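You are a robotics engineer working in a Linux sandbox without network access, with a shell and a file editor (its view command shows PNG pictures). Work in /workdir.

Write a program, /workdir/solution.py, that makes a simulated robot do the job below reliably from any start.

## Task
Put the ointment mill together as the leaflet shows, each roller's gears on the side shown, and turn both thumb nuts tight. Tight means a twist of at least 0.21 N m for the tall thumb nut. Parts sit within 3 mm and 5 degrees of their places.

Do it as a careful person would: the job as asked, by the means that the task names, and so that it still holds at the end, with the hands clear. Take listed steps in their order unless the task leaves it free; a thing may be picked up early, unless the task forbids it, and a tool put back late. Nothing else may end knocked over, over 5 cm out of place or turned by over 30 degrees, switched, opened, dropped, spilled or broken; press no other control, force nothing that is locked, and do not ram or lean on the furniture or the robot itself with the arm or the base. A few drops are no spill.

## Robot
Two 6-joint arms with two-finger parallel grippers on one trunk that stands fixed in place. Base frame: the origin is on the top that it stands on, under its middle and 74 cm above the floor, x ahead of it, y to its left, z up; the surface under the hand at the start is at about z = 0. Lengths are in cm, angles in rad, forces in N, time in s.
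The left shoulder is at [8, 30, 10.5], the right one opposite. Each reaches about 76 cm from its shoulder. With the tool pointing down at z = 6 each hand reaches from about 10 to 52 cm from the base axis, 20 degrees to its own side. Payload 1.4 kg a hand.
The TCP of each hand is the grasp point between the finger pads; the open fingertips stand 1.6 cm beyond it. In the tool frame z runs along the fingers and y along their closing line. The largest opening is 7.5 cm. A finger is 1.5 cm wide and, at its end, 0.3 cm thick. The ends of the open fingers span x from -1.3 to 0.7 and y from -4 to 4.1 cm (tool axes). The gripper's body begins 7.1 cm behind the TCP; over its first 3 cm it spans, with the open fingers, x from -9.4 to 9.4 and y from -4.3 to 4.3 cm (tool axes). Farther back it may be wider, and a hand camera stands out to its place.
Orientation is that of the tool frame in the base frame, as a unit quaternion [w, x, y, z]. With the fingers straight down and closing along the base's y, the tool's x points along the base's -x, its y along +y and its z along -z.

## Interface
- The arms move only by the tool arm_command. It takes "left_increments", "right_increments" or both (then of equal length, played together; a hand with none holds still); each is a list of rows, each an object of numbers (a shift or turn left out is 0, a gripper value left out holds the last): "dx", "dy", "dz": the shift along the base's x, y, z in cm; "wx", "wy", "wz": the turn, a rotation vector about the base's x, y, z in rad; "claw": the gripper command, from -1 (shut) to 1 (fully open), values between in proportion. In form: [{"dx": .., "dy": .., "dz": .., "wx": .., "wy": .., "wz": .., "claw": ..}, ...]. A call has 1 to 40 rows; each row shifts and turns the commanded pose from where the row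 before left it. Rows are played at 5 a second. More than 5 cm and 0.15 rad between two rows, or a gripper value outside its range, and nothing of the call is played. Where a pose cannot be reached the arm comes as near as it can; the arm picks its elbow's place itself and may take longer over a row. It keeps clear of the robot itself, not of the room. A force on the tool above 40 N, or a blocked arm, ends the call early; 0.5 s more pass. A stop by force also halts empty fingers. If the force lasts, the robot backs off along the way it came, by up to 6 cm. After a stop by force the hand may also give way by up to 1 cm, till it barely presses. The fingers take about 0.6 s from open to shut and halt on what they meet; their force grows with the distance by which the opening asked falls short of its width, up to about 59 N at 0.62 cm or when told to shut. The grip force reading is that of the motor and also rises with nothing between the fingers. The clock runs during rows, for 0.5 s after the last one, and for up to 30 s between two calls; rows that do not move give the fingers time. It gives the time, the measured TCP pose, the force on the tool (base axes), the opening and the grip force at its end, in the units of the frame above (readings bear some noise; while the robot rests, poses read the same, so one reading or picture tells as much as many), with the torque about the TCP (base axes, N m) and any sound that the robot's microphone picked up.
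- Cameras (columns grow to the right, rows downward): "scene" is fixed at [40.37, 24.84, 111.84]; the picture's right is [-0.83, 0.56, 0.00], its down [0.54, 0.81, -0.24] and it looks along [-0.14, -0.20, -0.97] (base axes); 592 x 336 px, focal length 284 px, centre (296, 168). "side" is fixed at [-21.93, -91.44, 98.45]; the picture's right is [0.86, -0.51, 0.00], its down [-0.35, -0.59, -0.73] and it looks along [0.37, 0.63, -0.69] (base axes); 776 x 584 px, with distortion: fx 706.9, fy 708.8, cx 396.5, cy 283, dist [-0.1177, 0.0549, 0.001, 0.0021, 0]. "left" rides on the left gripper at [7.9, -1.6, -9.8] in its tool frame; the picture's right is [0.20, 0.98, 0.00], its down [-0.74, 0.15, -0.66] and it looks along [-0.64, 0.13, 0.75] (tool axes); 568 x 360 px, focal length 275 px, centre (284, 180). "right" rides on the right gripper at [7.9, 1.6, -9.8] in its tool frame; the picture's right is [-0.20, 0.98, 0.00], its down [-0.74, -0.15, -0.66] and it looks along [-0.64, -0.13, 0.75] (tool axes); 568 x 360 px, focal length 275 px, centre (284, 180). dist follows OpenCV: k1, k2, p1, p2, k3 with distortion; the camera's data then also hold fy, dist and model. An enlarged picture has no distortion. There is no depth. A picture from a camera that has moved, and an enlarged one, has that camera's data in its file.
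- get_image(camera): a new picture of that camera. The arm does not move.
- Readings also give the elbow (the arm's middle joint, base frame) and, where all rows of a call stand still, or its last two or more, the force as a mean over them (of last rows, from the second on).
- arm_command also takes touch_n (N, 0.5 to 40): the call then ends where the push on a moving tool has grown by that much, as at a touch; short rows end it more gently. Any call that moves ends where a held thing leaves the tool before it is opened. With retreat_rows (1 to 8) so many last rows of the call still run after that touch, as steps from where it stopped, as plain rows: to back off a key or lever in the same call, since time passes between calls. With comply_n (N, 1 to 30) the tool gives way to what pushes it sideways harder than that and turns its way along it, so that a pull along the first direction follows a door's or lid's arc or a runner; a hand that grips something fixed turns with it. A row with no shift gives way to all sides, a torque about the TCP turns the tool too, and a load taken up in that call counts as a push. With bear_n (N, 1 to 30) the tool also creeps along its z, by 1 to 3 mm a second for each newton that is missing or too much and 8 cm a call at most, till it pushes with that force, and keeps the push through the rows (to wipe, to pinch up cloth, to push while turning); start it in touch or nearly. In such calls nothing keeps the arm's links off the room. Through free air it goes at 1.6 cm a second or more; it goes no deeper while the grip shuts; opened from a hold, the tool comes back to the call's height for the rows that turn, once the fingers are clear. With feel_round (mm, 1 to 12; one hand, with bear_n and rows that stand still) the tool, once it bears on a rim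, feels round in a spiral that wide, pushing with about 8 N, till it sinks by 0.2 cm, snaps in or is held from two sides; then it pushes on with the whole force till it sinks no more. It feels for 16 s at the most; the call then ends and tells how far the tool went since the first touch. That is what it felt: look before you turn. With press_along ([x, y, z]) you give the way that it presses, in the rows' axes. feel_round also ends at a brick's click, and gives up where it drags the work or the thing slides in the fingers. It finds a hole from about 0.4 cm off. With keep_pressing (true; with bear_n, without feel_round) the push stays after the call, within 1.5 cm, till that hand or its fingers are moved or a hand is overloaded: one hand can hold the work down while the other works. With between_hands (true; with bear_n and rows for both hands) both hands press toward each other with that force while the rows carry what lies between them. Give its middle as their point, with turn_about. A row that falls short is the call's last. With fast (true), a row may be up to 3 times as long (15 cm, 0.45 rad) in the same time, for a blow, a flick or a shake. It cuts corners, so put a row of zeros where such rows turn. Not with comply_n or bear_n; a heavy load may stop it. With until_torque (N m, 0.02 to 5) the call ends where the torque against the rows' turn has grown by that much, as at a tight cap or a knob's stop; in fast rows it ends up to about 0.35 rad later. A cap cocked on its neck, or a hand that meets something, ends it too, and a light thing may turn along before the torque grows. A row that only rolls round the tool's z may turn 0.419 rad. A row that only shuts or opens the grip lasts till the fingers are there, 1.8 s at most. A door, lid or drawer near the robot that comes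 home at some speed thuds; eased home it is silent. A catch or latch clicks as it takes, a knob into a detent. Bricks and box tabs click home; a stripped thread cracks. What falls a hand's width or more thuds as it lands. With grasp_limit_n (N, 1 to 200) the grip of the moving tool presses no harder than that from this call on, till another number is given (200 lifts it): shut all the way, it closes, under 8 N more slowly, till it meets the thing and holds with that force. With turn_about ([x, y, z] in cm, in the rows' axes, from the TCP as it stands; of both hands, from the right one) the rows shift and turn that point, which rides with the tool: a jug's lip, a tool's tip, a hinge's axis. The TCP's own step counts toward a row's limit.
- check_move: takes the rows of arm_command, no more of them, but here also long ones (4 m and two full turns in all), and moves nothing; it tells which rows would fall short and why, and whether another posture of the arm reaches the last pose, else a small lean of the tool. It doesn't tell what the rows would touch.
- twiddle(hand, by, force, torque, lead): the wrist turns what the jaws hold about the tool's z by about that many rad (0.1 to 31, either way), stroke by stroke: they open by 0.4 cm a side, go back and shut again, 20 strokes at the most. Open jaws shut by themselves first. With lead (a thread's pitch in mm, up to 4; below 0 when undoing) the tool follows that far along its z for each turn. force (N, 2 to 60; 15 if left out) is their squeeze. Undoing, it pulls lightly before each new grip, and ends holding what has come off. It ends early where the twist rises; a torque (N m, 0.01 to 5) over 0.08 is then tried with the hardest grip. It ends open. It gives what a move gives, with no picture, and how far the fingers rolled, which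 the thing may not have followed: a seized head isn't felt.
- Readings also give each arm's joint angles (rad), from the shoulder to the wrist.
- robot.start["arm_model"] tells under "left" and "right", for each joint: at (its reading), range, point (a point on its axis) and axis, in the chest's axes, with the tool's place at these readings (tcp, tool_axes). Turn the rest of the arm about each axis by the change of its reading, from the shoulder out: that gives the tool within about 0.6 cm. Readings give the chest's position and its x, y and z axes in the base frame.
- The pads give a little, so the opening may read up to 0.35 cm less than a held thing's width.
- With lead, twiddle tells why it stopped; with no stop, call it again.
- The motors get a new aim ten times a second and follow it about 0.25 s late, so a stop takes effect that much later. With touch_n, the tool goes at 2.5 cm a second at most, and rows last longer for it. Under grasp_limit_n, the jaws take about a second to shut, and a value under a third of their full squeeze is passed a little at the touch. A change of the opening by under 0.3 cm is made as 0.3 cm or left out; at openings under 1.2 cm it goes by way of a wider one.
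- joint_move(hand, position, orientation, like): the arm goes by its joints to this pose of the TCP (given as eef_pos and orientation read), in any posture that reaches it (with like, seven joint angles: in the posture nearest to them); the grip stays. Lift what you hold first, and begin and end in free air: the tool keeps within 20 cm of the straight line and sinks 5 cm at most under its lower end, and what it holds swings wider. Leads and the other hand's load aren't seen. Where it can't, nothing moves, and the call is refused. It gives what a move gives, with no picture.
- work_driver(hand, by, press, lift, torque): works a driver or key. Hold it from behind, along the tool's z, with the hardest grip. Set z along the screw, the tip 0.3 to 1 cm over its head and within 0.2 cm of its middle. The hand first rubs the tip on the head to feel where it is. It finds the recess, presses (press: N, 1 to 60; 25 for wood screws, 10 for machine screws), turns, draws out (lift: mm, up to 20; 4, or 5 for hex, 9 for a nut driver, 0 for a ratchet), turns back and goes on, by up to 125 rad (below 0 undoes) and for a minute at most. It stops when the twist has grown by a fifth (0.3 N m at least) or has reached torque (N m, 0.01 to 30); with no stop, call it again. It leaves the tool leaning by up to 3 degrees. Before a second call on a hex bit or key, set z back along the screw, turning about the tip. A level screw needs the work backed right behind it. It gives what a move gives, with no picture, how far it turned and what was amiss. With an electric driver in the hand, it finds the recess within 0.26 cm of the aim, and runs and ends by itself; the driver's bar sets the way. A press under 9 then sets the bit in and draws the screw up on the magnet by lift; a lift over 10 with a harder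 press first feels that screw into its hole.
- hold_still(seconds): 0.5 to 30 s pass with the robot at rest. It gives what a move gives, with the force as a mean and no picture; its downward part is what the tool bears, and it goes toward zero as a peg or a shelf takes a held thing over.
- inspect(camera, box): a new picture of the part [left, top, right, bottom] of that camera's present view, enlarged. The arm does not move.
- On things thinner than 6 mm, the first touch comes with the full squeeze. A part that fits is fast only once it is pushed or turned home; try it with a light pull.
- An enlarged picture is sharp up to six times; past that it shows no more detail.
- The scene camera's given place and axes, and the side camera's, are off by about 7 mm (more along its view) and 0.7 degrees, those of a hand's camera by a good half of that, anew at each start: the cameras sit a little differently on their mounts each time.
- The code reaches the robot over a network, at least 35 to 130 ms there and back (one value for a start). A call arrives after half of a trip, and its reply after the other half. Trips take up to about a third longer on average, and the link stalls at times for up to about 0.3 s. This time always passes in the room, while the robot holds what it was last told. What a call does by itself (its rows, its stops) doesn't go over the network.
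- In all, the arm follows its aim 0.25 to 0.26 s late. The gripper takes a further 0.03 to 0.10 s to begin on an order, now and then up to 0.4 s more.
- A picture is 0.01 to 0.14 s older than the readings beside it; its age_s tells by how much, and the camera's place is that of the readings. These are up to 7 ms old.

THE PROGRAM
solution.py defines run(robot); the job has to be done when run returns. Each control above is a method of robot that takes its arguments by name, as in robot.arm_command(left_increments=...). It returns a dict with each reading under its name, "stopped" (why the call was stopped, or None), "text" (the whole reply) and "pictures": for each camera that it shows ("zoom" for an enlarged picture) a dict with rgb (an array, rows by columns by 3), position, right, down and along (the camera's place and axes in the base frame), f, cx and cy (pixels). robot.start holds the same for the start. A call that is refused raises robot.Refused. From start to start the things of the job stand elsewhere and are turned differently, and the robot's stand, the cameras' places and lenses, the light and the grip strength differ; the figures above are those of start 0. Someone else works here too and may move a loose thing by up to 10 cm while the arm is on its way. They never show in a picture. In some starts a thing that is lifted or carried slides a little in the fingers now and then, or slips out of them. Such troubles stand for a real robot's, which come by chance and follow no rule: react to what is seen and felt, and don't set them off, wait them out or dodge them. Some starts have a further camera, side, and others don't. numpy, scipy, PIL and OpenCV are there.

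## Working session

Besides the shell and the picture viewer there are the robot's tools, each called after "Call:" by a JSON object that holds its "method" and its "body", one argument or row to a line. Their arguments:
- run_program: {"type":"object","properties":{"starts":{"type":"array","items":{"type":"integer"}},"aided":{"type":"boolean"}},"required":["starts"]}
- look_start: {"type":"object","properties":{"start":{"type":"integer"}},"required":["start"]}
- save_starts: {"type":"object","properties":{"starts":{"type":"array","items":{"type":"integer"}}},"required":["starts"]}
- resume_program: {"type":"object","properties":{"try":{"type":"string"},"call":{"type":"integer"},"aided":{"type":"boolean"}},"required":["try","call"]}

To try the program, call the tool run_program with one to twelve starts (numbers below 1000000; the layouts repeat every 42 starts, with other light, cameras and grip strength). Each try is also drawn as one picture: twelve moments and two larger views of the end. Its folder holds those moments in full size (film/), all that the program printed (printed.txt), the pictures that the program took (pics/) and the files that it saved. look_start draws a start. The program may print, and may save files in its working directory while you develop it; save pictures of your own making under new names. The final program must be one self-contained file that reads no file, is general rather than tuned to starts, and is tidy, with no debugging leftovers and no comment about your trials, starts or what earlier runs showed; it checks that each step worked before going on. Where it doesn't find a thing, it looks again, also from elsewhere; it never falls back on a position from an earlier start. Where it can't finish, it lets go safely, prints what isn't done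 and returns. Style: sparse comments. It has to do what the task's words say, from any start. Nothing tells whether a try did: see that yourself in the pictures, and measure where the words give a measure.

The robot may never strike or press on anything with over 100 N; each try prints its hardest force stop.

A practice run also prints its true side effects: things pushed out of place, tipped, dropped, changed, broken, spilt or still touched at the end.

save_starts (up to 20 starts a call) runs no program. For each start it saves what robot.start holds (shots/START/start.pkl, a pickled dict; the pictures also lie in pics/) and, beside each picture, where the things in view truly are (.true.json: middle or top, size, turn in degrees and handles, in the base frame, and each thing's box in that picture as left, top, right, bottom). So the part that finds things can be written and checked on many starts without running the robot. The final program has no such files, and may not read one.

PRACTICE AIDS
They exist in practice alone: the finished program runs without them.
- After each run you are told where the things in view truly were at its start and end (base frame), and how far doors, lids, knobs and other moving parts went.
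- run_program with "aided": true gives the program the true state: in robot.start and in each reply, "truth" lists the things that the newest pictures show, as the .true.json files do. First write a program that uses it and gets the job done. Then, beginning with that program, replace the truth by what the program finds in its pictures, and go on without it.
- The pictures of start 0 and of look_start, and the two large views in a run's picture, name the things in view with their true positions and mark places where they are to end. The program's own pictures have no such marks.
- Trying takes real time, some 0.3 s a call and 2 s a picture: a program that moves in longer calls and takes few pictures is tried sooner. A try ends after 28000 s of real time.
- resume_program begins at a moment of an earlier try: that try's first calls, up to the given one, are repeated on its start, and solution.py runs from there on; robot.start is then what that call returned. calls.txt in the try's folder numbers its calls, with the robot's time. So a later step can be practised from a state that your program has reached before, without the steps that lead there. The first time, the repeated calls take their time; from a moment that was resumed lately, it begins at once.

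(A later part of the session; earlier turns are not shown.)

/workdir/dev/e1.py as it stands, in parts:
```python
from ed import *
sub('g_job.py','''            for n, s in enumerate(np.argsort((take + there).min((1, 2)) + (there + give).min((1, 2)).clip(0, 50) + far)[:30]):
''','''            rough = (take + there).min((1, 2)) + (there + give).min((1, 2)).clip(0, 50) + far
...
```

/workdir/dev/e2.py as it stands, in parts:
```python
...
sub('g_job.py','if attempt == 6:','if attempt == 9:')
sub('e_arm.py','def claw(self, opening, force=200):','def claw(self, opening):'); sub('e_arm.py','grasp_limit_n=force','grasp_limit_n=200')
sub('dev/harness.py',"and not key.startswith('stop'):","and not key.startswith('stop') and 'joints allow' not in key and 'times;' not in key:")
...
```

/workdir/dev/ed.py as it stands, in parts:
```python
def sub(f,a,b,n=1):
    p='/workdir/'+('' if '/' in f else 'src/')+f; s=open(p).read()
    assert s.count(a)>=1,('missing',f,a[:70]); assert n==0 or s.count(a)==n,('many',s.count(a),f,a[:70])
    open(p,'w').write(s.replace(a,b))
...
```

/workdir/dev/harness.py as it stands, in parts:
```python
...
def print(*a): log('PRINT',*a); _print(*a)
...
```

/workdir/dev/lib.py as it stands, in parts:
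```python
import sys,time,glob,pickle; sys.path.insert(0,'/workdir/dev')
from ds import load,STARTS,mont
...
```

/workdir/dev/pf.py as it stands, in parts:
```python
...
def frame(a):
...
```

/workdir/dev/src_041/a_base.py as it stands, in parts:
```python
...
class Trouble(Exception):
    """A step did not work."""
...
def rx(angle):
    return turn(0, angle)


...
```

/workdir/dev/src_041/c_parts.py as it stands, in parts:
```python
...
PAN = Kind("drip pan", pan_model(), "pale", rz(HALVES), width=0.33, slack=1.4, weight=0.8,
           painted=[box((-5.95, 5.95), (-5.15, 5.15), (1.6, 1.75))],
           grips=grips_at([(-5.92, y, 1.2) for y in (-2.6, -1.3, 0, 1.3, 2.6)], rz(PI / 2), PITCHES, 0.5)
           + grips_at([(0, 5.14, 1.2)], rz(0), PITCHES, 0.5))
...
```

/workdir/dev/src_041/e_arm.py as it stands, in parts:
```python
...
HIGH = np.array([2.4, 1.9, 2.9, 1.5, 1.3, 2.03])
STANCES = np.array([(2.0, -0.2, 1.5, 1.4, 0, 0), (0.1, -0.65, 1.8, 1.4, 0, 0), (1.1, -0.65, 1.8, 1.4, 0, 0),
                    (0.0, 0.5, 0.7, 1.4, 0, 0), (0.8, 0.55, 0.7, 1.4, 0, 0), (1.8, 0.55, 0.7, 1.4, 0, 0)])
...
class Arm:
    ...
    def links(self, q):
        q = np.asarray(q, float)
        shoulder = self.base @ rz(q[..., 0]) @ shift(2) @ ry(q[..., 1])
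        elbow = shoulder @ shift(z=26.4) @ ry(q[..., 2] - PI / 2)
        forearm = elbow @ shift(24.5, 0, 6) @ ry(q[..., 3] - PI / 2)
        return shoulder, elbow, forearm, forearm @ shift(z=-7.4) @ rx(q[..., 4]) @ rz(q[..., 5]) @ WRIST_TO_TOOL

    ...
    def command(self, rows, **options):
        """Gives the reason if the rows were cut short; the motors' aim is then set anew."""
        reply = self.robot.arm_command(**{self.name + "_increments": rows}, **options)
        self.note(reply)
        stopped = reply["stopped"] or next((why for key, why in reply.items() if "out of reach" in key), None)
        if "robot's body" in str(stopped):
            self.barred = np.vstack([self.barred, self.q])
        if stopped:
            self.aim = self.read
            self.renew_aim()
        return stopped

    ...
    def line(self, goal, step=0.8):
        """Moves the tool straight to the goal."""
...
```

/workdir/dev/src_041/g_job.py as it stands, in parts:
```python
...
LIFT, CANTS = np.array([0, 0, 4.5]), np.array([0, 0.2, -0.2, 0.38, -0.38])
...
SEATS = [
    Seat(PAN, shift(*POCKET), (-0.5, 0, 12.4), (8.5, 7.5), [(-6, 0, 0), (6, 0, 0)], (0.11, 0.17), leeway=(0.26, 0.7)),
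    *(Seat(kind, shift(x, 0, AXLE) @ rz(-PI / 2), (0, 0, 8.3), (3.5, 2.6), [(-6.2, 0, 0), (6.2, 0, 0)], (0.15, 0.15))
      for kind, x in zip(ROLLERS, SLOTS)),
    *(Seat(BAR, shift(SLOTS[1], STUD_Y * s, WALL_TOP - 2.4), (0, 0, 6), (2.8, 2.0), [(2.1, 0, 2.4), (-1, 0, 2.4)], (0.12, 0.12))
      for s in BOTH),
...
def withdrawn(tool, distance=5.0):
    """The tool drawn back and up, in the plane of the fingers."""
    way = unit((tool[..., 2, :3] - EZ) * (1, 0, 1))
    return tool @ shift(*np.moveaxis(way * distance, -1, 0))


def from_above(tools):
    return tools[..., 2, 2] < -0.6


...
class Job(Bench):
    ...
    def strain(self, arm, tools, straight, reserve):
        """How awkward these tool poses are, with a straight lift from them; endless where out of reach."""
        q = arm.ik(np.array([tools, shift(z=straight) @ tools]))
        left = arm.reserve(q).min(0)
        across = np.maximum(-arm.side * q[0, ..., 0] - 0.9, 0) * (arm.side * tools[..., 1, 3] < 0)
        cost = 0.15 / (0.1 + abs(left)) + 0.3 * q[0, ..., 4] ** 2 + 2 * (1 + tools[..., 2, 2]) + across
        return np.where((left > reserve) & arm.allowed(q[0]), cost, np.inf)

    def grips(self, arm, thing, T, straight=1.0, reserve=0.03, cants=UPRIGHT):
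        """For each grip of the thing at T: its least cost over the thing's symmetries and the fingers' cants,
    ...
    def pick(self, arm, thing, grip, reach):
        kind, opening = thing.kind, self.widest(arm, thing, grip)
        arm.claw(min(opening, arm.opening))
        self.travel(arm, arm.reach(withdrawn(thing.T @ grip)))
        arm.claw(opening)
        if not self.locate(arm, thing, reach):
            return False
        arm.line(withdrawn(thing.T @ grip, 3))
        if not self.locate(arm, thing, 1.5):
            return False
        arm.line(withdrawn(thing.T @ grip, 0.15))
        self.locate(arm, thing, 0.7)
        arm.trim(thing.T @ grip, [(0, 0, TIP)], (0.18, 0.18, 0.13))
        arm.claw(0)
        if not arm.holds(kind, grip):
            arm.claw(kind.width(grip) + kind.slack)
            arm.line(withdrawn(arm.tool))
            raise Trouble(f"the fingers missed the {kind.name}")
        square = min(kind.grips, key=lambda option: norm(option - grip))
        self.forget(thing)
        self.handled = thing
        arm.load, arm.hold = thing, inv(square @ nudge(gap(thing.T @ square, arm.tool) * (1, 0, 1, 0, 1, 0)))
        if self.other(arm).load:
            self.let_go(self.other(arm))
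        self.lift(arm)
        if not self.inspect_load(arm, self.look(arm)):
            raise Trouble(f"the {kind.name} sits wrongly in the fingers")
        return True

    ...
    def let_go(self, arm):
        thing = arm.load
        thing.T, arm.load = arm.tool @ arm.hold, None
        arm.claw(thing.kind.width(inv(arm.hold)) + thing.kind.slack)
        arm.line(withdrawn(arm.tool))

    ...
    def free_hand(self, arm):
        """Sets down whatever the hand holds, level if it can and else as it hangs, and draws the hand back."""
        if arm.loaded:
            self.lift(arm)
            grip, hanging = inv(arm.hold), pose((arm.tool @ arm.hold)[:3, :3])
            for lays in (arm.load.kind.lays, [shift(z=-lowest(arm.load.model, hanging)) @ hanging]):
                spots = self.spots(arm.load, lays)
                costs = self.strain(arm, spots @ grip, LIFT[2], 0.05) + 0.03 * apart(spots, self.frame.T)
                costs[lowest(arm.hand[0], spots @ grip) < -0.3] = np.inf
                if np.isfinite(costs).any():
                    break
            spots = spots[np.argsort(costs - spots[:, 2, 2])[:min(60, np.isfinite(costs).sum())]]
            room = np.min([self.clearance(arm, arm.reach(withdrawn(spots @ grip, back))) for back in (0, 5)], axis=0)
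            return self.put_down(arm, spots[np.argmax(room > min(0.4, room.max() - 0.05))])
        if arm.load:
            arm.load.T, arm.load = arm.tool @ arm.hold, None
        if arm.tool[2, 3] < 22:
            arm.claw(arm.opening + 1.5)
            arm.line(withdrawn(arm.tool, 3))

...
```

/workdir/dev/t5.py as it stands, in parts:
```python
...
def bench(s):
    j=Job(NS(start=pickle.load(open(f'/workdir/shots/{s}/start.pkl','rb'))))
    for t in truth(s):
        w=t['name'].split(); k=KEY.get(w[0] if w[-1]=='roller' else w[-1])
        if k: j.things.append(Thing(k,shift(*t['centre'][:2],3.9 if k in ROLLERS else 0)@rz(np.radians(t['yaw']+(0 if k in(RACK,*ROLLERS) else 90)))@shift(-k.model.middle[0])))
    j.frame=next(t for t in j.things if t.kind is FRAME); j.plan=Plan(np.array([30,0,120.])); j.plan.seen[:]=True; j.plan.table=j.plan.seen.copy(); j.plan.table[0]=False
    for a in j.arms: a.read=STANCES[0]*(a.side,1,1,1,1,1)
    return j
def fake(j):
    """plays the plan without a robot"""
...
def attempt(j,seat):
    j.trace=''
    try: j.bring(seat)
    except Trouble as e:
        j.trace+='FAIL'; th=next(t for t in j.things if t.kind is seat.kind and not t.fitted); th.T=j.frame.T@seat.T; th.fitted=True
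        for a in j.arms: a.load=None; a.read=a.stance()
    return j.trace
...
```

```bash
cd /workdir; ./lg 41 347 | ./fl | tail -50; ./tr 41
```

```text
474 trim {'coast': True} [-0.17 -0.22 0.35] -> [-0.07 -0.07 0.6 ] 2
475 fit v62 ? q83 n177 [-0.16 -0.07 -0.02] [1 1 -3]
475 fit v62 green roller q62 n121 p35 [-0.01 0.02 -0. ] [1 -1 2]
475 load [-1.65 0.02 12.62] TRUE [-1.7 0.1 12.6] yaw -89 tilt 39 
475 trim {} [0.06 -0.01 0.04] -> [0.06 -0.01 0.04] 0
475 trim {'coast': True} [0.05 0.02 0.62] -> [0.05 0.02 0.62] 0
477 dip 1.35 [0.03 -0.02 -1.02]
478 fit v63 ? q83 n213 [0.01 -0.01 -0.04] [0 -1 0]
478 fit v63 green roller q65 n104 p43 [0. 0. 0.01] [1 -1 0]
478 load [-1.65 0.05 11.66] TRUE [-1.7 0.1 11.7] yaw -89 tilt 39 
487 jiggle [0.02 0.7 ] [0.02 -0.03 -1.15] [6 0 0 0 -27 3]
488 fit v64 ? q83 n266 [0.04 0. -0. ] [0 0 0]
488 fit v64 green roller q73 n87 p33 [-0. -0.01 -0.01] [-3 -1 -4]
488 load [-1.68 0.02 10.5 ] TRUE [-1.7 0.1 10.5] yaw -90 tilt 38 
491 follow l 5 [27.7 -15.5 9.2] w 4.03
492 fit v65 ? q82 n342 [-0.05 0.03 0.04] [0 2 1]
492 fit v65 green roller q85 n55 p25 [0. -0.01 -0.01] [-3 0 -3]
492 load [-1.67 -0.15 8.52] TRUE [-1.7 -0.1 8.5] yaw -90 tilt 38 
493 claw (np.float64(5.8500000000000005),) 5.82 [0.33 0.15 0.36]
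496 KEY left hand out of reach, approached as far as the arm can row 8 (row 8: the arm would meet the other arm; short by 0.6 cm and 0.0
496 TROUBLE the left arm stopped: row 8 (row 8: the arm would meet the other arm; short by 0.6 cm and 0.0 rad)
498 claw (7.32,) 7.33 [0.02 0.01 -0.01]
498 KEY left hand out of reach, approached as far as the arm can row 2 (row 2: the arm would meet the other arm; short by 1.2 cm and 0.0
499 TROUBLE the left arm stopped: row 2 (row 2: the arm would meet the other arm; short by 1.2 cm and 0.017 rad)
500 claw (8.83,) 7.33 [0.01 0. -0.01]
501 KEY left hand out of reach, approached as far as the arm can row 2 (row 2: the arm would meet the other arm; short by 1.0 cm and 0.0
502 TROUBLE the left arm stopped: row 2 (row 2: the arm would meet the other arm; short by 1.0 cm and 0.017 rad)
503 claw (8.83,) 7.33 [-0. 0. -0.01]
504 KEY left hand out of reach, approached as far as the arm can row 2 (row 2: the arm would meet the other arm; short by 1.2 cm and 0.0
505 TROUBLE the left arm stopped: row 2 (row 2: the arm would meet the other arm; short by 1.2 cm and 0.017 rad)
506 claw (8.83,) 7.33 [0. 0. 0.]
507 KEY left hand out of reach, approached as far as the arm can row 2 (row 2: the arm would meet the other arm; short by 1.1 cm and 0.0
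508 TROUBLE the left arm stopped: row 2 (row 2: the arm would meet the other arm; short by 1.1 cm and 0.017 rad)
508 claw (8.83,) 7.33 [-0. 0. -0.01]
510 KEY left hand out of reach, approached as far as the arm can row 2 (row 2: the arm would meet the other arm; short by 0.9 cm and 0.0
510 TROUBLE the left arm stopped: row 2 (row 2: the arm would meet the other arm; short by 0.9 cm and 0.017 rad)
511 claw (8.83,) 7.33 [-0. 0. -0.01]
512 KEY left hand out of reach, approached as far as the arm can row 2 (row 2: the arm would meet the other arm; short by 1.1 cm and 0.0
513 TROUBLE the left arm stopped: row 2 (row 2: the arm would meet the other arm; short by 1.1 cm and 0.017 rad)
514 claw (8.83,) 7.33 [-0. 0. -0.01]
515 KEY left hand out of reach, approached as far as the arm can row 2 (row 2: the arm would meet the other arm; short by 1.1 cm and 0.0
516 TROUBLE the left arm stopped: row 2 (row 2: the arm would meet the other arm; short by 1.1 cm and 0.017 rad)
517 claw (8.83,) 7.33 [0.01 -0. -0. ]
518 KEY left hand out of reach, approached as far as the arm can row 2 (row 2: the arm would meet the other arm; short by 0.9 cm and 0.0
518 TROUBLE the left arm stopped: row 2 (row 2: the arm would meet the other arm; short by 0.9 cm and 0.017 rad)
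520 claw (8.83,) 7.33 [0.01 0. -0.01]
520 KEY left hand out of reach, approached as far as the arm can row 2 (row 2: the arm would meet the other arm; short by 1.2 cm and 0.0
521 TROUBLE the left arm stopped: row 2 (row 2: the arm would meet the other arm; short by 1.2 cm and 0.017 rad)
521 EXC ['run:1975', 'main:1984', 'persist:1787', '_exc:1943', 'regroup:1778', 'free_hand:1759', 'line:858', 'follow:849', 'play:830'] <
521 END cpu 64 rss 215
341: 1571 STOPPED stopped in row 10 (left hand): the held thing left the tool; t;1572 the left arm stopped: stopped in row 10 (left hand): the held thing le;
342: 1524 STOPPED stopped in row 20 (right hand): the held thing left the tool; ;1525 the right arm stopped: stopped in row 20 (right hand): the held thing ;
344: 1181 STOPPED stopped in row 22 (left hand): the held thing left the tool; t;1182 the left arm stopped: stopped in row 22 (left hand): the held thing le;
345: 169 no hand can bring the drip pan from where it lies;535 the green roller is not where it was seen;
347: 206 STOPPED stopped in row 6 (right hand): the held thing left the tool; th;206 the right arm stopped: stopped in row 6 (right hand): the held thing le;496 KEY left hand out of reach, approached as far as the arm can row 8 (row;496 the left arm stopped: row 8 (row 8: the arm would meet the other arm; s;498 KEY left hand out of reach, approached as far as the arm can row 2 (row;499 the left arm stopped: row 2 (row 2: the arm would meet the other arm; s;501 KEY left hand out of reach, approached as far as the arm can row 2 (row;502 the left arm stopped: row 2 (row 2: the arm would meet the other arm; s;504 KEY left hand out of reach, approached as far as the arm can row 2 (row;505 the left arm stopped: row 2 (row 2: the arm would meet the other arm; s;507 KEY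 left hand out of reach, approached as far as the arm can row 2 (row;508 the left arm stopped: row 2 (row 2: the arm would meet the other arm; s;510 KEY left hand out of reach, approached as far as the arm can row 2 (row;510 the left arm stopped: row 2 (row 2: the arm would meet the other arm; s;512 KEY left hand out of reach, approached as far as the arm can row 2 (row;513 the left arm stopped: row 2 (row 2: the arm would meet the other arm; s;515 KEY left hand out of reach, approached as far as the arm can row 2 (row;516 the left arm stopped: row 2 (row 2: the arm would meet the other arm; s;518 KEY left hand out of reach, approached as far as the arm can row 2 (row;518 the left arm stopped: row 2 (row 2: the arm would meet the other arm; s;520 KEY left hand out of reach, approached as far as the arm can row 2 (row;521 the left arm stopped: row 2 (row 2: the arm would meet the other arm; s;521 EXC ['run:1975', 'main:1984', 'persist:1787', '_exc:1943', 'regroup:177;
348: 
349: 
350: 
351: 1599 STOPPED stopped in row 16 (right hand): the held thing left the tool; ;1600 the right arm stopped: stopped in row 16 (right hand): the held thing ;
352: 1535 STOPPED stopped in row 14 (left hand): the held thing left the tool; t;1536 the left arm stopped: stopped in row 14 (left hand): the held thing le;1574 STOPPED stopped in row 14 (left hand): the held thing left the tool; t;1575 the left arm stopped: stopped in row 14 (left hand): the held thing le;
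353: 1105 the thumb nut is not where it was seen;1175 the thumb nut sits wrongly in the fingers;1186 the thumb nut has slid too far in the fingers;
354: 
```

```bash
cd /workdir/dev; cat > /tmp/ed1.py <<'E'
import sys; sys.path.insert(0,'/workdir/dev')
from ed import sub
sub('e_arm.py','(2.0, -0.2, 1.5, 1.4, 0, 0)','(2.0, 0.0, 1.3, 1.4, 0, 0)')
sub('e_arm.py','''"robot's body" in str(stopped)''','''"would meet" in str(stopped)''')
sub('g_job.py','''def from_above(tools):''','''def withdraw(arm, distance=5.0):
    """Draws the empty hand back, as far as the arm goes."""
    with contextlib.suppress(Trouble):
        arm.line(withdrawn(arm.tool, distance))


def from_above(tools):''')
sub('g_job.py','''            arm.line(withdrawn(arm.tool))
            raise Trouble(f"the fingers missed''','''            withdraw(arm)
            raise Trouble(f"the fingers missed''')
sub('g_job.py','''thing.kind.slack)
        arm.line(withdrawn(arm.tool))''','''thing.kind.slack)
        withdraw(arm)''')
sub('g_job.py','''                break
        arm.line(withdrawn(arm.tool))''','''                break
        withdraw(arm)''')
sub('g_job.py','''            arm.line(withdrawn(arm.tool, 3))''','''            withdraw(arm, 3)''')
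E
python /tmp/ed1.py; cat lib.py | head -20; cat > /tmp/s.py <<'E'
exec(open('/workdir/dev/t5.py').read().split("if __name__")[0])
j=bench(0); a=j.arms[0]
for st in [(2.0,-0.2,1.5,1.4,0,0),(2.0,0,1.3,1.4,0,0),(0,-0.2,1.5,1.4,0,0),(0,0,1.3,1.4,0,0)]:
    print(st,[T[:3,3].round(1) for T in a.links(st)])
E
python /tmp/s.py; nproc
```

```text
import sys,time,glob,pickle; sys.path.insert(0,'/workdir/dev')
from ds import load,STARTS,mont
from lay import truth
for f in sorted(glob.glob('/workdir/src/*.py')): exec(compile(open(f).read(),f,'exec'))
np.set_printoptions(precision=2,suppress=True,linewidth=180)
def dots(view,model,T,covers=(),k=1,im=None,good=(0,255,0)):
    if im is None: im=((cv2.resize(view.rgb[...,::-1],None,fx=k,fy=k,interpolation=cv2.INTER_CUBIC)/255)**.6*255).astype(np.uint8)
    P,uv,n=view.edges(model,T,covers)
    o,w=view.steps(uv,n,3); ok=((abs(o)<1.2)&(w>.3)).any(1)
    for q,g in zip(uv,ok): cv2.circle(im,tuple(int(v) for v in (q*k-.5)*16),14,good if g else (0,0,255),-1,cv2.LINE_AA,4)
    return im
def toolpose(r,h):
    w,x,y,z=r[h+'_orientation']; return pose(Rotation.from_quat([x,y,z,w]).as_matrix(),r[h+'_eef_pos'])
def loadplan(f):
    eye,png,seen,col=pickle.load(open(f,'rb')); p=Plan(eye); p.rgb=cv2.imdecode(png,1); p.seen=np.unpackbits(seen)[:p.seen.size].reshape(p.seen.shape)>0; p.table_colour=col; return p
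KINDS={k.name:k for k in (FRAME,RACK,LEAFLET,*LOOSE)}
def loadview(f):
    d=pickle.load(open(f,'rb')); v=View(cv2.imdecode(d['png'],1),d['camera'],275,(284,180)); v.table_colour=d['colour']; v.d=d; v.file=f
    for x in d['fits']:
        x['covers']=[(KINDS[n].model if n in KINDS else hand_model(d['side'],round(max(d['opening'],0)*5)/5)[1],v.camera@X,g) for n,X,g in x['covers']]
(2.0, -0.2, 1.5, 1.4, 0, 0) [array([ 5.2, 31.8, 10.5]), array([ 7.4, 27. , 36.4]), array([-1.8, 47.1, 48.7]), array([-4.4, 52.8, 25.1])]
(2.0, 0, 1.3, 1.4, 0, 0) [array([ 5.2, 31.8, 10.5]), array([ 5.2, 31.8, 36.9]), array([-4. , 51.8, 49.2]), array([-6.6, 57.5, 25.6])]
(0, -0.2, 1.5, 1.4, 0, 0) [array([ 8. , 30. , 10.5]), array([ 2.8, 30. , 36.4]), array([24.8, 30. , 48.7]), array([31. , 30. , 25.1])]
(0, 0, 1.3, 1.4, 0, 0) [array([ 8. , 30. , 10.5]), array([ 8. , 30. , 36.9]), array([30. , 30. , 49.2]), array([36.3, 30. , 25.6])]
2
```

```bash
cd /workdir/dev; (OMP_NUM_THREADS=1 python t5.py $(seq 0 20) > /tmp/o1.txt 2>&1 &) ; OMP_NUM_THREADS=1 timeout 560 python t5.py $(seq 21 41) > /tmp/o2.txt 2>&1; sleep 5; wc -l /tmp/o1.txt /tmp/o2.txt; grep -E "FAIL|X|Y|Error" /tmp/o1.txt /tmp/o2.txt
```

```text
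  21 /tmp/o1.txt
  21 /tmp/o2.txt
  42 total
/tmp/o1.txt:9 [30. -5.] 22s pan:FAIL red:l25 yel:l55 gre:l58 bar:r20 bar:/r20 hop:r20 nut:l20 nut:l30 chu:r10r10
```

```bash
cd /workdir/dev; cat > t33.py <<'E'
exec(open('/workdir/dev/t5.py').read().split("if __name__")[0])
for k in range(10):
    j=fake(bench(9)); t0=time.time()
    th=next(t for t in j.things if t.kind is PAN)
    if k==0: print(th.T[:3,3],[(t.kind.name,t.T[:2,3].round()) for t in j.things])
    print(attempt(j,SEATS[0]),round(time.time()-t0),flush=True)
E
OMP_NUM_THREADS=1 python t33.py
```

```text
[ 34.4 -23.    0. ] [('drip pan', array([ 34., -23.])), ('chute', array([ 47., -30.])), ('hopper', array([ 29., -48.])), ('bearing bar', array([ 21., -34.])), ('bearing bar', array([ 52., -46.])), ('red roller', array([38., 16.])), ('yellow roller', array([38., 24.])), ('green roller', array([37.,  9.])), ('thumb nut', array([25., 48.])), ('thumb nut', array([53., 20.])), ('rack', array([38., 18.])), ('frame', array([30., -5.])), ('leaflet', array([ 64., -10.]))]
r0r10 4
r0r20 4
FAIL 10
r0r20 4
FAIL 12
FAIL 15
r0r20 4
r0r20 5
FAIL 11
r0r10 5
```

```bash
cd /workdir/dev; cat > t34.py <<'E'
exec(open('/workdir/dev/t5.py').read().split("if __name__")[0])
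j=fake(bench(9)); th=next(t for t in j.things if t.kind is PAN); kind=PAN
take=np.array([j.grips(a,th,th.T,cants=rx(CANTS))[0] for a in j.arms]); print(take)
give=np.array([j.grips(a,th,j.frame.T@SEATS[0].T,SEATS[0].gate[0]+.8,.05)[0] for a in j.arms]); print(give)
print([ (g[:3,3].round(1), np.degrees(np.arccos(-g[2,2])).round()) for g in kind.grips])
for k in range(6):
    spots=j.spots(th,kind.lays)
    there=np.stack([j.strain(a,spots[:,None]@kind.grips,1,.14) for a in j.arms],1)
    ok=np.isfinite((take+there).min((1,2)))
    print(len(spots),ok.sum(),spots[ok][:8,:2,3].round())
E
OMP_NUM_THREADS=1 python t34.py
```

```text
[[ inf  inf  inf  inf  inf  inf  inf  inf  inf  inf  inf  inf  inf  inf  inf  inf  inf  inf  inf  inf  inf  inf  inf  inf  inf  inf  inf  inf  inf  inf  inf  inf  inf  inf  inf
   inf  inf  inf  inf  inf  inf  inf  inf  inf  inf  inf  inf  inf  inf  inf  inf  inf  inf  inf  inf  inf  inf  inf  inf  inf  inf  inf  inf  inf  inf  inf  inf  inf  inf  inf
   inf  inf  inf  inf  inf  inf  inf  inf  inf  inf  inf  inf  inf  inf  inf  inf  inf  inf  inf  inf  inf  inf  inf  inf  inf  inf]
 [ inf  inf  inf  inf  inf  inf 1.99 1.9   inf 2.25 1.54 1.31 1.19 1.4   inf  inf  inf  inf  inf  inf  inf  inf 1.63 1.8   inf 2.22 1.52 1.29 1.15 1.32  inf  inf  inf  inf  inf
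   inf  inf 1.56 1.48 1.8   inf 2.05 1.54 1.29 1.14 1.15  inf  inf  inf  inf  inf  inf 1.68 1.39 1.43 1.97  inf 1.99 1.59 1.33 1.16 1.14 2.7   inf  inf  inf  inf 1.92 1.46 1.33
  1.45 2.29  inf 2.11 1.67 1.39 1.21 1.18 1.31 4.29  inf 1.79 1.49 1.25 1.09 1.21 1.2  1.3   inf 1.77 1.46 1.25 1.12 1.07 1.24 1.3 ]]
[[ inf  inf  inf  inf  inf  inf  inf  inf  inf 2.22  inf  inf  inf  inf  inf  inf  inf  inf  inf  inf  inf  inf  inf  inf  inf  inf 1.98  inf  inf  inf  inf  inf  inf  inf  inf
   inf  inf  inf  inf  inf  inf  inf  inf  inf  inf  inf  inf  inf  inf  inf  inf  inf  inf  inf  inf  inf  inf  inf  inf 1.86  inf  inf  inf  inf  inf  inf  inf  inf  inf  inf
   inf  inf  inf  inf  inf  inf 2.16  inf  inf  inf  inf  inf  inf  inf  inf  inf  inf  inf  inf  inf  inf  inf  inf  inf  inf  inf]
 [ inf  inf  inf  inf 1.86  inf  inf  inf  inf  inf  inf  inf  inf  inf  inf  inf  inf  inf  inf 1.76  inf  inf  inf  inf  inf  inf  inf  inf  inf  inf  inf  inf  inf  inf  inf
   inf  inf  inf  inf  inf  inf  inf  inf  inf  inf  inf  inf  inf  inf  inf 1.91  inf  inf  inf  inf  inf  inf  inf  inf  inf  inf  inf  inf  inf  inf 2.22  inf  inf  inf  inf
   inf  inf  inf  inf  inf  inf  inf  inf  inf  inf  inf  inf  inf  inf  inf  inf  inf  inf  inf  inf  inf  inf  inf  inf  inf  inf]]
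[(array([-5.9, -3.4,  1.8]), np.float64(50.0)), (array([-5.9, -3.2,  2. ]), np.float64(40.0)), (array([-5.9, -3.1,  2.1]), np.float64(30.0)), (array([-5.9, -2.9,  2.1]), np.float64(20.0)), (array([-5.9, -2.8,  2.2]), np.float64(10.0)), (array([-5.9, -2.6,  2.2]), np.float64(0.0)), (array([-5.9, -2.4,  2.2]), np.float64(10.0)), (array([-5.9, -2.3,  2.1]), np.float64(20.0)), (array([-5.9, -1.8,  1.8]), np.float64(50.0)), (array([-5.9, -2. ,  2. ]), np.float64(40.0)), (array([-5.9, -2.1,  2.1]), np.float64(30.0)), (array([-5.9, -2.3,  2.1]), np.float64(20.0)), (array([-5.9, -2.4,  2.2]), np.float64(10.0)), (array([-5.9, -2.6,  2.2]), np.float64(0.0)), (array([-5.9, -2.8,  2.2]), np.float64(10.0)), (array([-5.9, -2.9,  2.1]), np.float64(20.0)), (array([-5.9, -2.1,  1.8]), np.float64(50.0)), (array([-5.9, -1.9,  2. ]), np.float64(40.0)), (array([-5.9, -1.8,  2.1]), np.float64(30.0)), (array([-5.9, -1.6,  2.1]), np.float64(20.0)), (array([-5.9, -1.5,  2.2]), np.float64(10.0)), (array([-5.9, -1.3,  2.2]), np.float64(0.0)), (array([-5.9, -1.1,  2.2]), np.float64(10.0)), (array([-5.9, -1. ,  2.1]), np.float64(20.0)), (array([-5.9, -0.5,  1.8]), np.float64(50.0)), (array([-5.9, -0.7,  2. ]), np.float64(40.0)), (array([-5.9, -0.8,  2.1]), np.float64(30.0)), (array([-5.9, -1. ,  2.1]), np.float64(20.0)), (array([-5.9, -1.1,  2.2]), np.float64(10.0)), (array([-5.9, -1.3,  2.2]), np.float64(0.0)), (array([-5.9, -1.5,  2.2]), np.float64(10.0)), (array([-5.9, -1.6,  2.1]), np.float64(20.0)), (array([-5.9, -0.8,  1.8]), np.float64(50.0)), (array([-5.9, -0.6,  2. ]), np.float64(40.0)), (array([-5.9, -0.5,  2.1]), np.float64(30.0)), (array([-5.9, -0.3,  2.1]), np.float64(20.0)), (array([-5.9, -0.2,  2.2]), np.float64(10.0)), (array([-5.9, -0. ,  2.2]), np.float64(0.0)), (array([-5.9,  0.2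,  2.2]), np.float64(10.0)), (array([-5.9,  0.3,  2.1]), np.float64(20.0)), (array([-5.9,  0.8,  1.8]), np.float64(50.0)), (array([-5.9,  0.6,  2. ]), np.float64(40.0)), (array([-5.9,  0.5,  2.1]), np.float64(30.0)), (array([-5.9,  0.3,  2.1]), np.float64(20.0)), (array([-5.9,  0.2,  2.2]), np.float64(10.0)), (array([-5.9,  0. ,  2.2]), np.float64(0.0)), (array([-5.9, -0.2,  2.2]), np.float64(10.0)), (array([-5.9, -0.3,  2.1]), np.float64(20.0)), (array([-5.9,  0.5,  1.8]), np.float64(50.0)), (array([-5.9,  0.7,  2. ]), np.float64(40.0)), (array([-5.9,  0.8,  2.1]), np.float64(30.0)), (array([-5.9,  1. ,  2.1]), np.float64(20.0)), (array([-5.9,  1.1,  2.2]), np.float64(10.0)), (array([-5.9,  1.3,  2.2]), np.float64(0.0)), (array([-5.9,  1.5,  2.2]), np.float64(10.0)), (array([-5.9,  1.6,  2.1]), np.float64(20.0)), (array([-5.9,  2.1,  1.8]), np.float64(50.0)), (array([-5.9,  1.9,  2. ]), np.float64(40.0)), (array([-5.9,  1.8,  2.1]), np.float64(30.0)), (array([-5.9,  1.6,  2.1]), np.float64(20.0)), (array([-5.9,  1.5,  2.2]), np.float64(10.0)), (array([-5.9,  1.3,  2.2]), np.float64(0.0)), (array([-5.9,  1.1,  2.2]), np.float64(10.0)), (array([-5.9,  1. ,  2.1]), np.float64(20.0)), (array([-5.9,  1.8,  1.8]), np.float64(50.0)), (array([-5.9,  2. ,  2. ]), np.float64(40.0)), (array([-5.9,  2.1,  2.1]), np.float64(30.0)), (array([-5.9,  2.3,  2.1]), np.float64(20.0)), (array([-5.9,  2.4,  2.2]), np.float64(10.0)), (array([-5.9,  2.6,  2.2]), np.float64(0.0)), (array([-5.9,  2.8,  2.2]), np.float64(10.0)), (array([-5.9,  2.9,  2.1]), np.float64(20.0)), (array([-5.9,  3.4,  1.8]), np.float64(50.0)), (array([-5.9,  3.2,  2. ]), np.float64(40.0)), (array([-5.9,  3.1,  2.1]), np.float64(30.0)), (array([-5.9,  2.9,  2.1]), np.float64(20.0)), (array([-5.9,  2.8,  2.2]), np.float64(10.0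)), (array([-5.9,  2.6,  2.2]), np.float64(0.0)), (array([-5.9,  2.4,  2.2]), np.float64(10.0)), (array([-5.9,  2.3,  2.1]), np.float64(20.0)), (array([-0.8,  5.1,  1.8]), np.float64(50.0)), (array([-0.6,  5.1,  2. ]), np.float64(40.0)), (array([-0.5,  5.1,  2.1]), np.float64(30.0)), (array([-0.3,  5.1,  2.1]), np.float64(20.0)), (array([-0.2,  5.1,  2.2]), np.float64(10.0)), (array([-0. ,  5.1,  2.2]), np.float64(0.0)), (array([0.2, 5.1, 2.2]), np.float64(10.0)), (array([0.3, 5.1, 2.1]), np.float64(20.0)), (array([0.8, 5.1, 1.8]), np.float64(50.0)), (array([0.6, 5.1, 2. ]), np.float64(40.0)), (array([0.5, 5.1, 2.1]), np.float64(30.0)), (array([0.3, 5.1, 2.1]), np.float64(20.0)), (array([0.2, 5.1, 2.2]), np.float64(10.0)), (array([0. , 5.1, 2.2]), np.float64(0.0)), (array([-0.2,  5.1,  2.2]), np.float64(10.0)), (array([-0.3,  5.1,  2.1]), np.float64(20.0))]
135 1 [[ 13. -55.]]
168 0 []
155 1 [[ 13. -55.]]
143 3 [[ 12. -54.]
 [ 12. -55.]
 [ 13. -54.]]
133 0 []
147 0 []
```

```bash
cd /workdir; cat src/a_base.py src/b_geom.py; grep -n "def at\b" -A8 src/d_view.py; grep -n "def project" -A8 src/d_view.py; grep -n "class Plan" -A45 src/d_view.py
```

```text
"""Assembles the ointment mill: pan, three rollers, two bars, hopper, two thumb nuts, chute."""
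import collections
import contextlib
import functools
import itertools

import cv2
import numpy as np
from scipy.optimize import least_squares
from scipy.sparse.csgraph import dijkstra
from scipy.spatial import ConvexHull
from scipy.spatial.transform import Rotation

cv2.setNumThreads(1)
PI = np.pi
EZ = np.array([0.0, 0.0, 1.0])
BOTH = (1, -1)
norm = np.linalg.norm
rng = np.random.default_rng(0)


class Trouble(Exception):
    """A step did not work."""


# ---------------------------------------------------------------- poses (4 x 4, or stacks of them)

def turn(axis, angle):
    i, j = (axis + 1) % 3, (axis + 2) % 3
    T = np.zeros(np.shape(angle) + (4, 4))
    T[..., axis, axis] = T[..., 3, 3] = 1
    T[..., i, i] = T[..., j, j] = np.cos(angle)
    T[..., j, i] = np.sin(angle)
    T[..., i, j] = -T[..., j, i]
    return T


def rx(angle):
    return turn(0, angle)


def ry(angle):
    return turn(1, angle)


def rz(angle):
    return turn(2, angle)


def shift(x=0.0, y=0.0, z=0.0):
    T = np.zeros(np.broadcast(x, y, z).shape + (4, 4)) + np.eye(4)
    T[..., 0, 3], T[..., 1, 3], T[..., 2, 3] = x, y, z
    return T


def pose(R, p=(0, 0, 0)):
    T = shift(*p)
    T[:3, :3] = R
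    return T


def inv(T):
    return np.linalg.inv(T)


def apply(T, P):
    P = np.asarray(P, float)
    return P @ T[..., :3, :3].swapaxes(-1, -2) + (T[..., :3, 3] if P.ndim == 1 else T[..., None, :3, 3])


def unit(v):
    v = np.asarray(v, float)
    return v / np.maximum(norm(v, axis=-1, keepdims=True), 1e-12)


def rotvec(T):
    return Rotation.from_matrix(T[..., :3, :3]).as_rotvec()


def nudge(d):
    """The pose given by a shift d[:3] and a rotation vector d[3:]."""
    return pose(cv2.Rodrigues(np.array(d[3:], float))[0], d[:3])


def gap(A, B):
    """The nudge, in the axes of A, that leads from A to B."""
    D = inv(A) @ B
    return np.concatenate([D[..., :3, 3], rotvec(D)], -1)


def about(point, T):
    return shift(*point) @ T @ shift(*-np.asarray(point))


# ---------------------------------------------------------------- solid models

class Solid:
    """The convex hull of some points. The edges of a smooth one show only on its outline."""

    def __init__(self, corners, bevel=0.03, smooth=False):
        self.corners, self.style = np.array(corners, float), (bevel, smooth)
        hull = ConvexHull(self.corners)
        self.planes = np.unique(hull.equations.round(6), axis=0)
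        self.edges = []
        for i, others in enumerate(hull.neighbors):
            for j in others[others > i]:
                n1, n2 = hull.equations[[i, j], :3]
                if n1 @ n2 < 0.9999:
                    crease = n1 @ n2 < 0.8 and not smooth
                    self.edges.append((*self.corners[np.intersect1d(*hull.simplices[[i, j]])], n1, n2, bevel, crease))


def prism(polygon, axis, lo, hi, **options):
    """A polygon drawn out along an axis; its coordinates are the two axes that follow."""
    return Solid([np.roll((w, u, v), axis) for u, v in polygon for w in (lo, hi)], **options)


def box(x, y, z, **options):
    return Solid(list(itertools.product(x, y, z)), **options)


def circle(centre, radius, n):
    a = np.arange(n) * 2 * PI / n
    return np.c_[np.cos(a), np.sin(a)] * radius * (1 + 2.5 / n ** 2) + centre


def drum(centre, radius, axis, lo, hi, **options):
    return prism(circle(centre, radius, 12 if radius < 0.8 else 28), axis, lo, hi, **options)


def rim(centre, radius, z):
    """The edges round the mouth of an upright hole."""
    ring = np.c_[circle(centre, radius, 14), np.full(14, z)]
    return [(a, b, EZ, EZ, 0.0, True) for a, b in zip(ring, np.roll(ring, -1, 0))]


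class Model:
    """A union of solids, with points strewn along its edges."""

    def __init__(self, solids, extra=(), step=0.3):
        self.solids = solids
        planes = np.vstack([s.planes for s in solids]).astype(np.float32)
        self.normals, self.offsets = planes[:, :3].T.copy(), planes[:, 3]
        self.first = np.cumsum([0] + [len(s.planes) for s in solids[:-1]])
        self.corners = np.vstack([s.corners for s in solids])
        self.lo, self.hi = self.corners.min(0), self.corners.max(0)
        self.middle, self.radius = (self.lo + self.hi) / 2, norm(self.hi - self.lo) / 2
        rows = []
        for a, b, n1, n2, *style in [edge for s in solids for edge in s.edges] + list(extra):
            length = norm(b - a)
            n = max(1, round(length / step / max(1.0, (length / 3) ** 0.5)))
            rows += [np.r_[a + (b - a) * (i + 0.5) / n, (b - a) / length, n1, n2, style] for i in range(n)]
        rows = np.array(rows)
        p, n1, n2 = rows[:, :3], rows[:, 6:9], rows[:, 9:12]
        dot = (n1 * n2).sum(1, keepdims=True)
        (under1, over1), (under2, over2) = ([self.depth(p + 0.04 * unit(a - dot * b) + lift * b) > 0
                                             for lift in (-0.004, 0.004)] for a, b in ((n1, n2), (n2, n1)))
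        drawn_on = dot[:, 0] > 0.9999
        keep = drawn_on | ~((under1 & ~over1) | (under2 & ~over2) | (under1 & under2))
        self.p, self.t, self.n1, self.n2, self.bevel, crease = np.split(rows[keep], (3, 6, 9, 12, 13), axis=1)
        self.crease = crease[:, 0] > 0

    def depth(self, P):
        """How far points lie inside; outside it is below 0 by at most the distance."""
        return -np.maximum.reduceat(np.float32(P) @ self.normals + self.offsets, self.first, axis=1).min(1)

    def distance(self, P, reach):
        """How far points are from it; beyond the reach, from its bounding box."""
        d = norm(np.maximum(np.maximum(self.lo - P, P - self.hi), 0), axis=1)
        near = np.flatnonzero(d < reach)
        for i in np.array_split(near, 1 + len(near) // 4000):
            d[i] = np.maximum(np.where(d[i] > 0, d[i], -np.inf), -self.depth(P[i]))
        return d

    def skin(self):
        grid = np.stack(np.meshgrid(*(np.arange(a + 0.1, b, 1.5) for a, b in zip(self.lo, self.hi))), -1).reshape(-1, 3)
        P = np.vstack([self.corners, self.p, grid[abs(self.depth(grid) - 0.5) < 0.5]])
        return P[np.unique((P / 0.7).round(), axis=0, return_index=True)[1]]

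    def surface(self):
        faces = np.vstack([s.corners[ConvexHull(s.corners).simplices] for s in self.solids])
        areas = norm(np.cross(faces[:, 1] - faces[:, 0], faces[:, 2] - faces[:, 0]), axis=1)
        return (rng.choice(faces, 800, p=areas / areas.sum()) * rng.dirichlet((1, 1, 1), 800)[..., None]).sum(1)

    def hides(self, eye, P, grow=0.0):
        """Which of the points it covers, seen from the eye."""
        length = norm(eye - P, axis=1, keepdims=True)
        ray = (eye - P) / length
        hidden = np.zeros(len(P), bool)
        near = np.flatnonzero(norm(np.cross(ray, self.middle - P), axis=1) < self.radius + grow)
        rate = np.float32(ray[near]) @ self.normals
        rate[rate == 0] = 1e-9
        t = (np.float32(grow - 0.004) - self.offsets - np.float32(P[near]) @ self.normals) / rate
        enter = np.maximum.reduceat(np.where(rate < 0, t, -np.inf), self.first, axis=1)
        leave = np.minimum.reduceat(np.where(rate > 0, t, np.inf), self.first, axis=1)
        hidden[near] = (np.maximum(enter, 0.12) < np.minimum(leave, length[near])).any(1)
        return hidden

    def outline(self, eye, every=1):
        """Points and directions of the edges that show from the eye."""
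        view = eye - self.p
        f1, f2 = (view * self.n1).sum(1) > 0, (view * self.n2).sum(1) > 0
        i = np.flatnonzero((f1 != f2) | (f1 & self.crease))[::every]
        i = i[~self.hides(eye, self.p[i])]
        n1, n2, t = self.n1[i], self.n2[i], self.t[i]
        across = unit(np.cross(t, view[i]))
        sign = np.where((across * (n1 + n2)).sum(1, keepdims=True) < 0, -1, 1)
        out = np.where((f1 != f2)[i, None], across * sign, unit(n1 + n2))
        return self.p[i] + self.bevel[i] * (out - (n1 + n2) / (1 + (n1 * n2).sum(1, keepdims=True))), t * sign


def joined(parts):
    """One model of several, each with its pose."""
    return Model([Solid(apply(T, solid.corners), *solid.style) for model, T in parts for solid in model.solids])


38:    def at(self, image, uv):
39-        u, v = np.moveaxis(np.clip(uv, 0, self.size - 1).astype(int), -1, 0)
40-        return image[v, u]
41-
42-    def shows(self, P, covers=()):
43-        uv = self.project(P)
44-        shown = ((uv > 3) & (uv < self.size - 3)).all(1) & self.at(self.seen, uv)
45-        for model, T, growth in covers:
46-            back = inv(T)
29:    def project(self, P):
30-        P = apply(inv(self.camera), P)
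31-        return np.clip(P[..., :2] / np.maximum(P[..., 2:], 0.01) * self.f + self.centre, -2e4, 2e4)
32-
33-    def ground(self, uv, z=0.0):
34-        """Where the rays of these pixels reach the height z."""
35-        ray = np.insert((uv - self.centre) / self.f, 2, 1, axis=-1) @ self.camera[:3, :3].T
36-        return self.eye + ray * (z - self.eye[2]) / np.minimum(ray[..., 2:], -0.05)
37-
219:class Plan(View):
220-    """Pictures from one place, laid out on the table's plane."""
221-    CELL, FLAT = 0.13, (2, 2, 0.01, 0.002, 0.002, 0.2)
222-
223-    def __init__(self, eye):
224-        size = np.int32(np.array([156, 78]) / self.CELL)
225-        super().__init__(np.zeros((*size[::-1], 3), np.uint8), shift(*eye) @ rz(-PI / 2) @ rx(PI), eye[2] / self.CELL,
226-                         (np.array([78, 76]) - eye[1::-1]) / self.CELL)
227-        self.seen[:] = False
228-
229-    def shade(self, parts, margin):
230-        return grown(np.any([self.seen & False] + [self.silhouette(model, T) for model, T, *_ in parts], axis=0), margin)
231-
232-    def paste(self, view, wanted):
233-        corners = view.size * np.float32([(0.3, 0.3), (0.7, 0.3), (0.7, 0.7), (0.3, 0.7)])
234-        H = cv2.getPerspectiveTransform(np.float32(corners - 0.5), np.float32(self.project(view.ground(corners)) - 0.5))
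235-        size = tuple(self.size.tolist())
236-        inside = wanted & (cv2.warpPerspective(np.uint8(view.seen) * 255, H, size) == 255)
237-        self.rgb[inside] = cv2.warpPerspective(view.rgb, H, size)[inside]
238-        self.seen |= inside
239-        for stale in ("colours", "image", "slopes", "table"):
240-            vars(self).pop(stale, None)
241-
242-    @functools.cached_property
243-    def table(self):
244-        """The table's top, with all that stands on it."""
245-        _, labels, stats, _ = cv2.connectedComponentsWithStats(np.uint8(~grown(~(self.colours["bare"] & self.seen), 3)))
246-        large = np.r_[False, stats[1:, cv2.CC_STAT_AREA] > 3000]
247-        points = cv2.findNonZero(np.uint8(large[labels]))
248-        top = np.zeros(self.seen.shape, np.uint8)
249-        return top > 0 if points is None else cv2.fillConvexPoly(top, cv2.convexHull(points), 1) > 0
250-
251-    def guesses(self, kind, taken):
252-        """Poses, best first, at which the thing's silhouette suits a patch of its colour."""
253-        free = self.seen & self.table & ~taken
254-        patches = np.uint8(self.colours[kind.colour] & free)
255-        _, _, stats, centres = cv2.connectedComponentsWithStats(cv2.morphologyEx(patches, cv2.MORPH_OPEN, np.ones((3, 3))))
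256-        layers = [(kind.painted, self.colours[kind.colour])]
257-        if kind.painted is not kind.model:
258-            layers.append((kind.model, ~self.colours["bare"]))
259-        fields = [np.where(mask, np.float32(1), np.float32(-1)) * free for _, mask in layers]
260-        scale, found = min(1.0, 3.5 / kind.model.radius), []
261-        half = np.full(2, int(kind.model.radius * 1.5 / self.CELL * scale))
262-        for rest, label in itertools.product(kind.rests, range(1, len(stats))):
263-            area, middle = stats[label, cv2.CC_STAT_AREA] * scale ** 2, apply(rest, kind.model.middle)
264-            place = self.ground(centres[label], middle[2])
```

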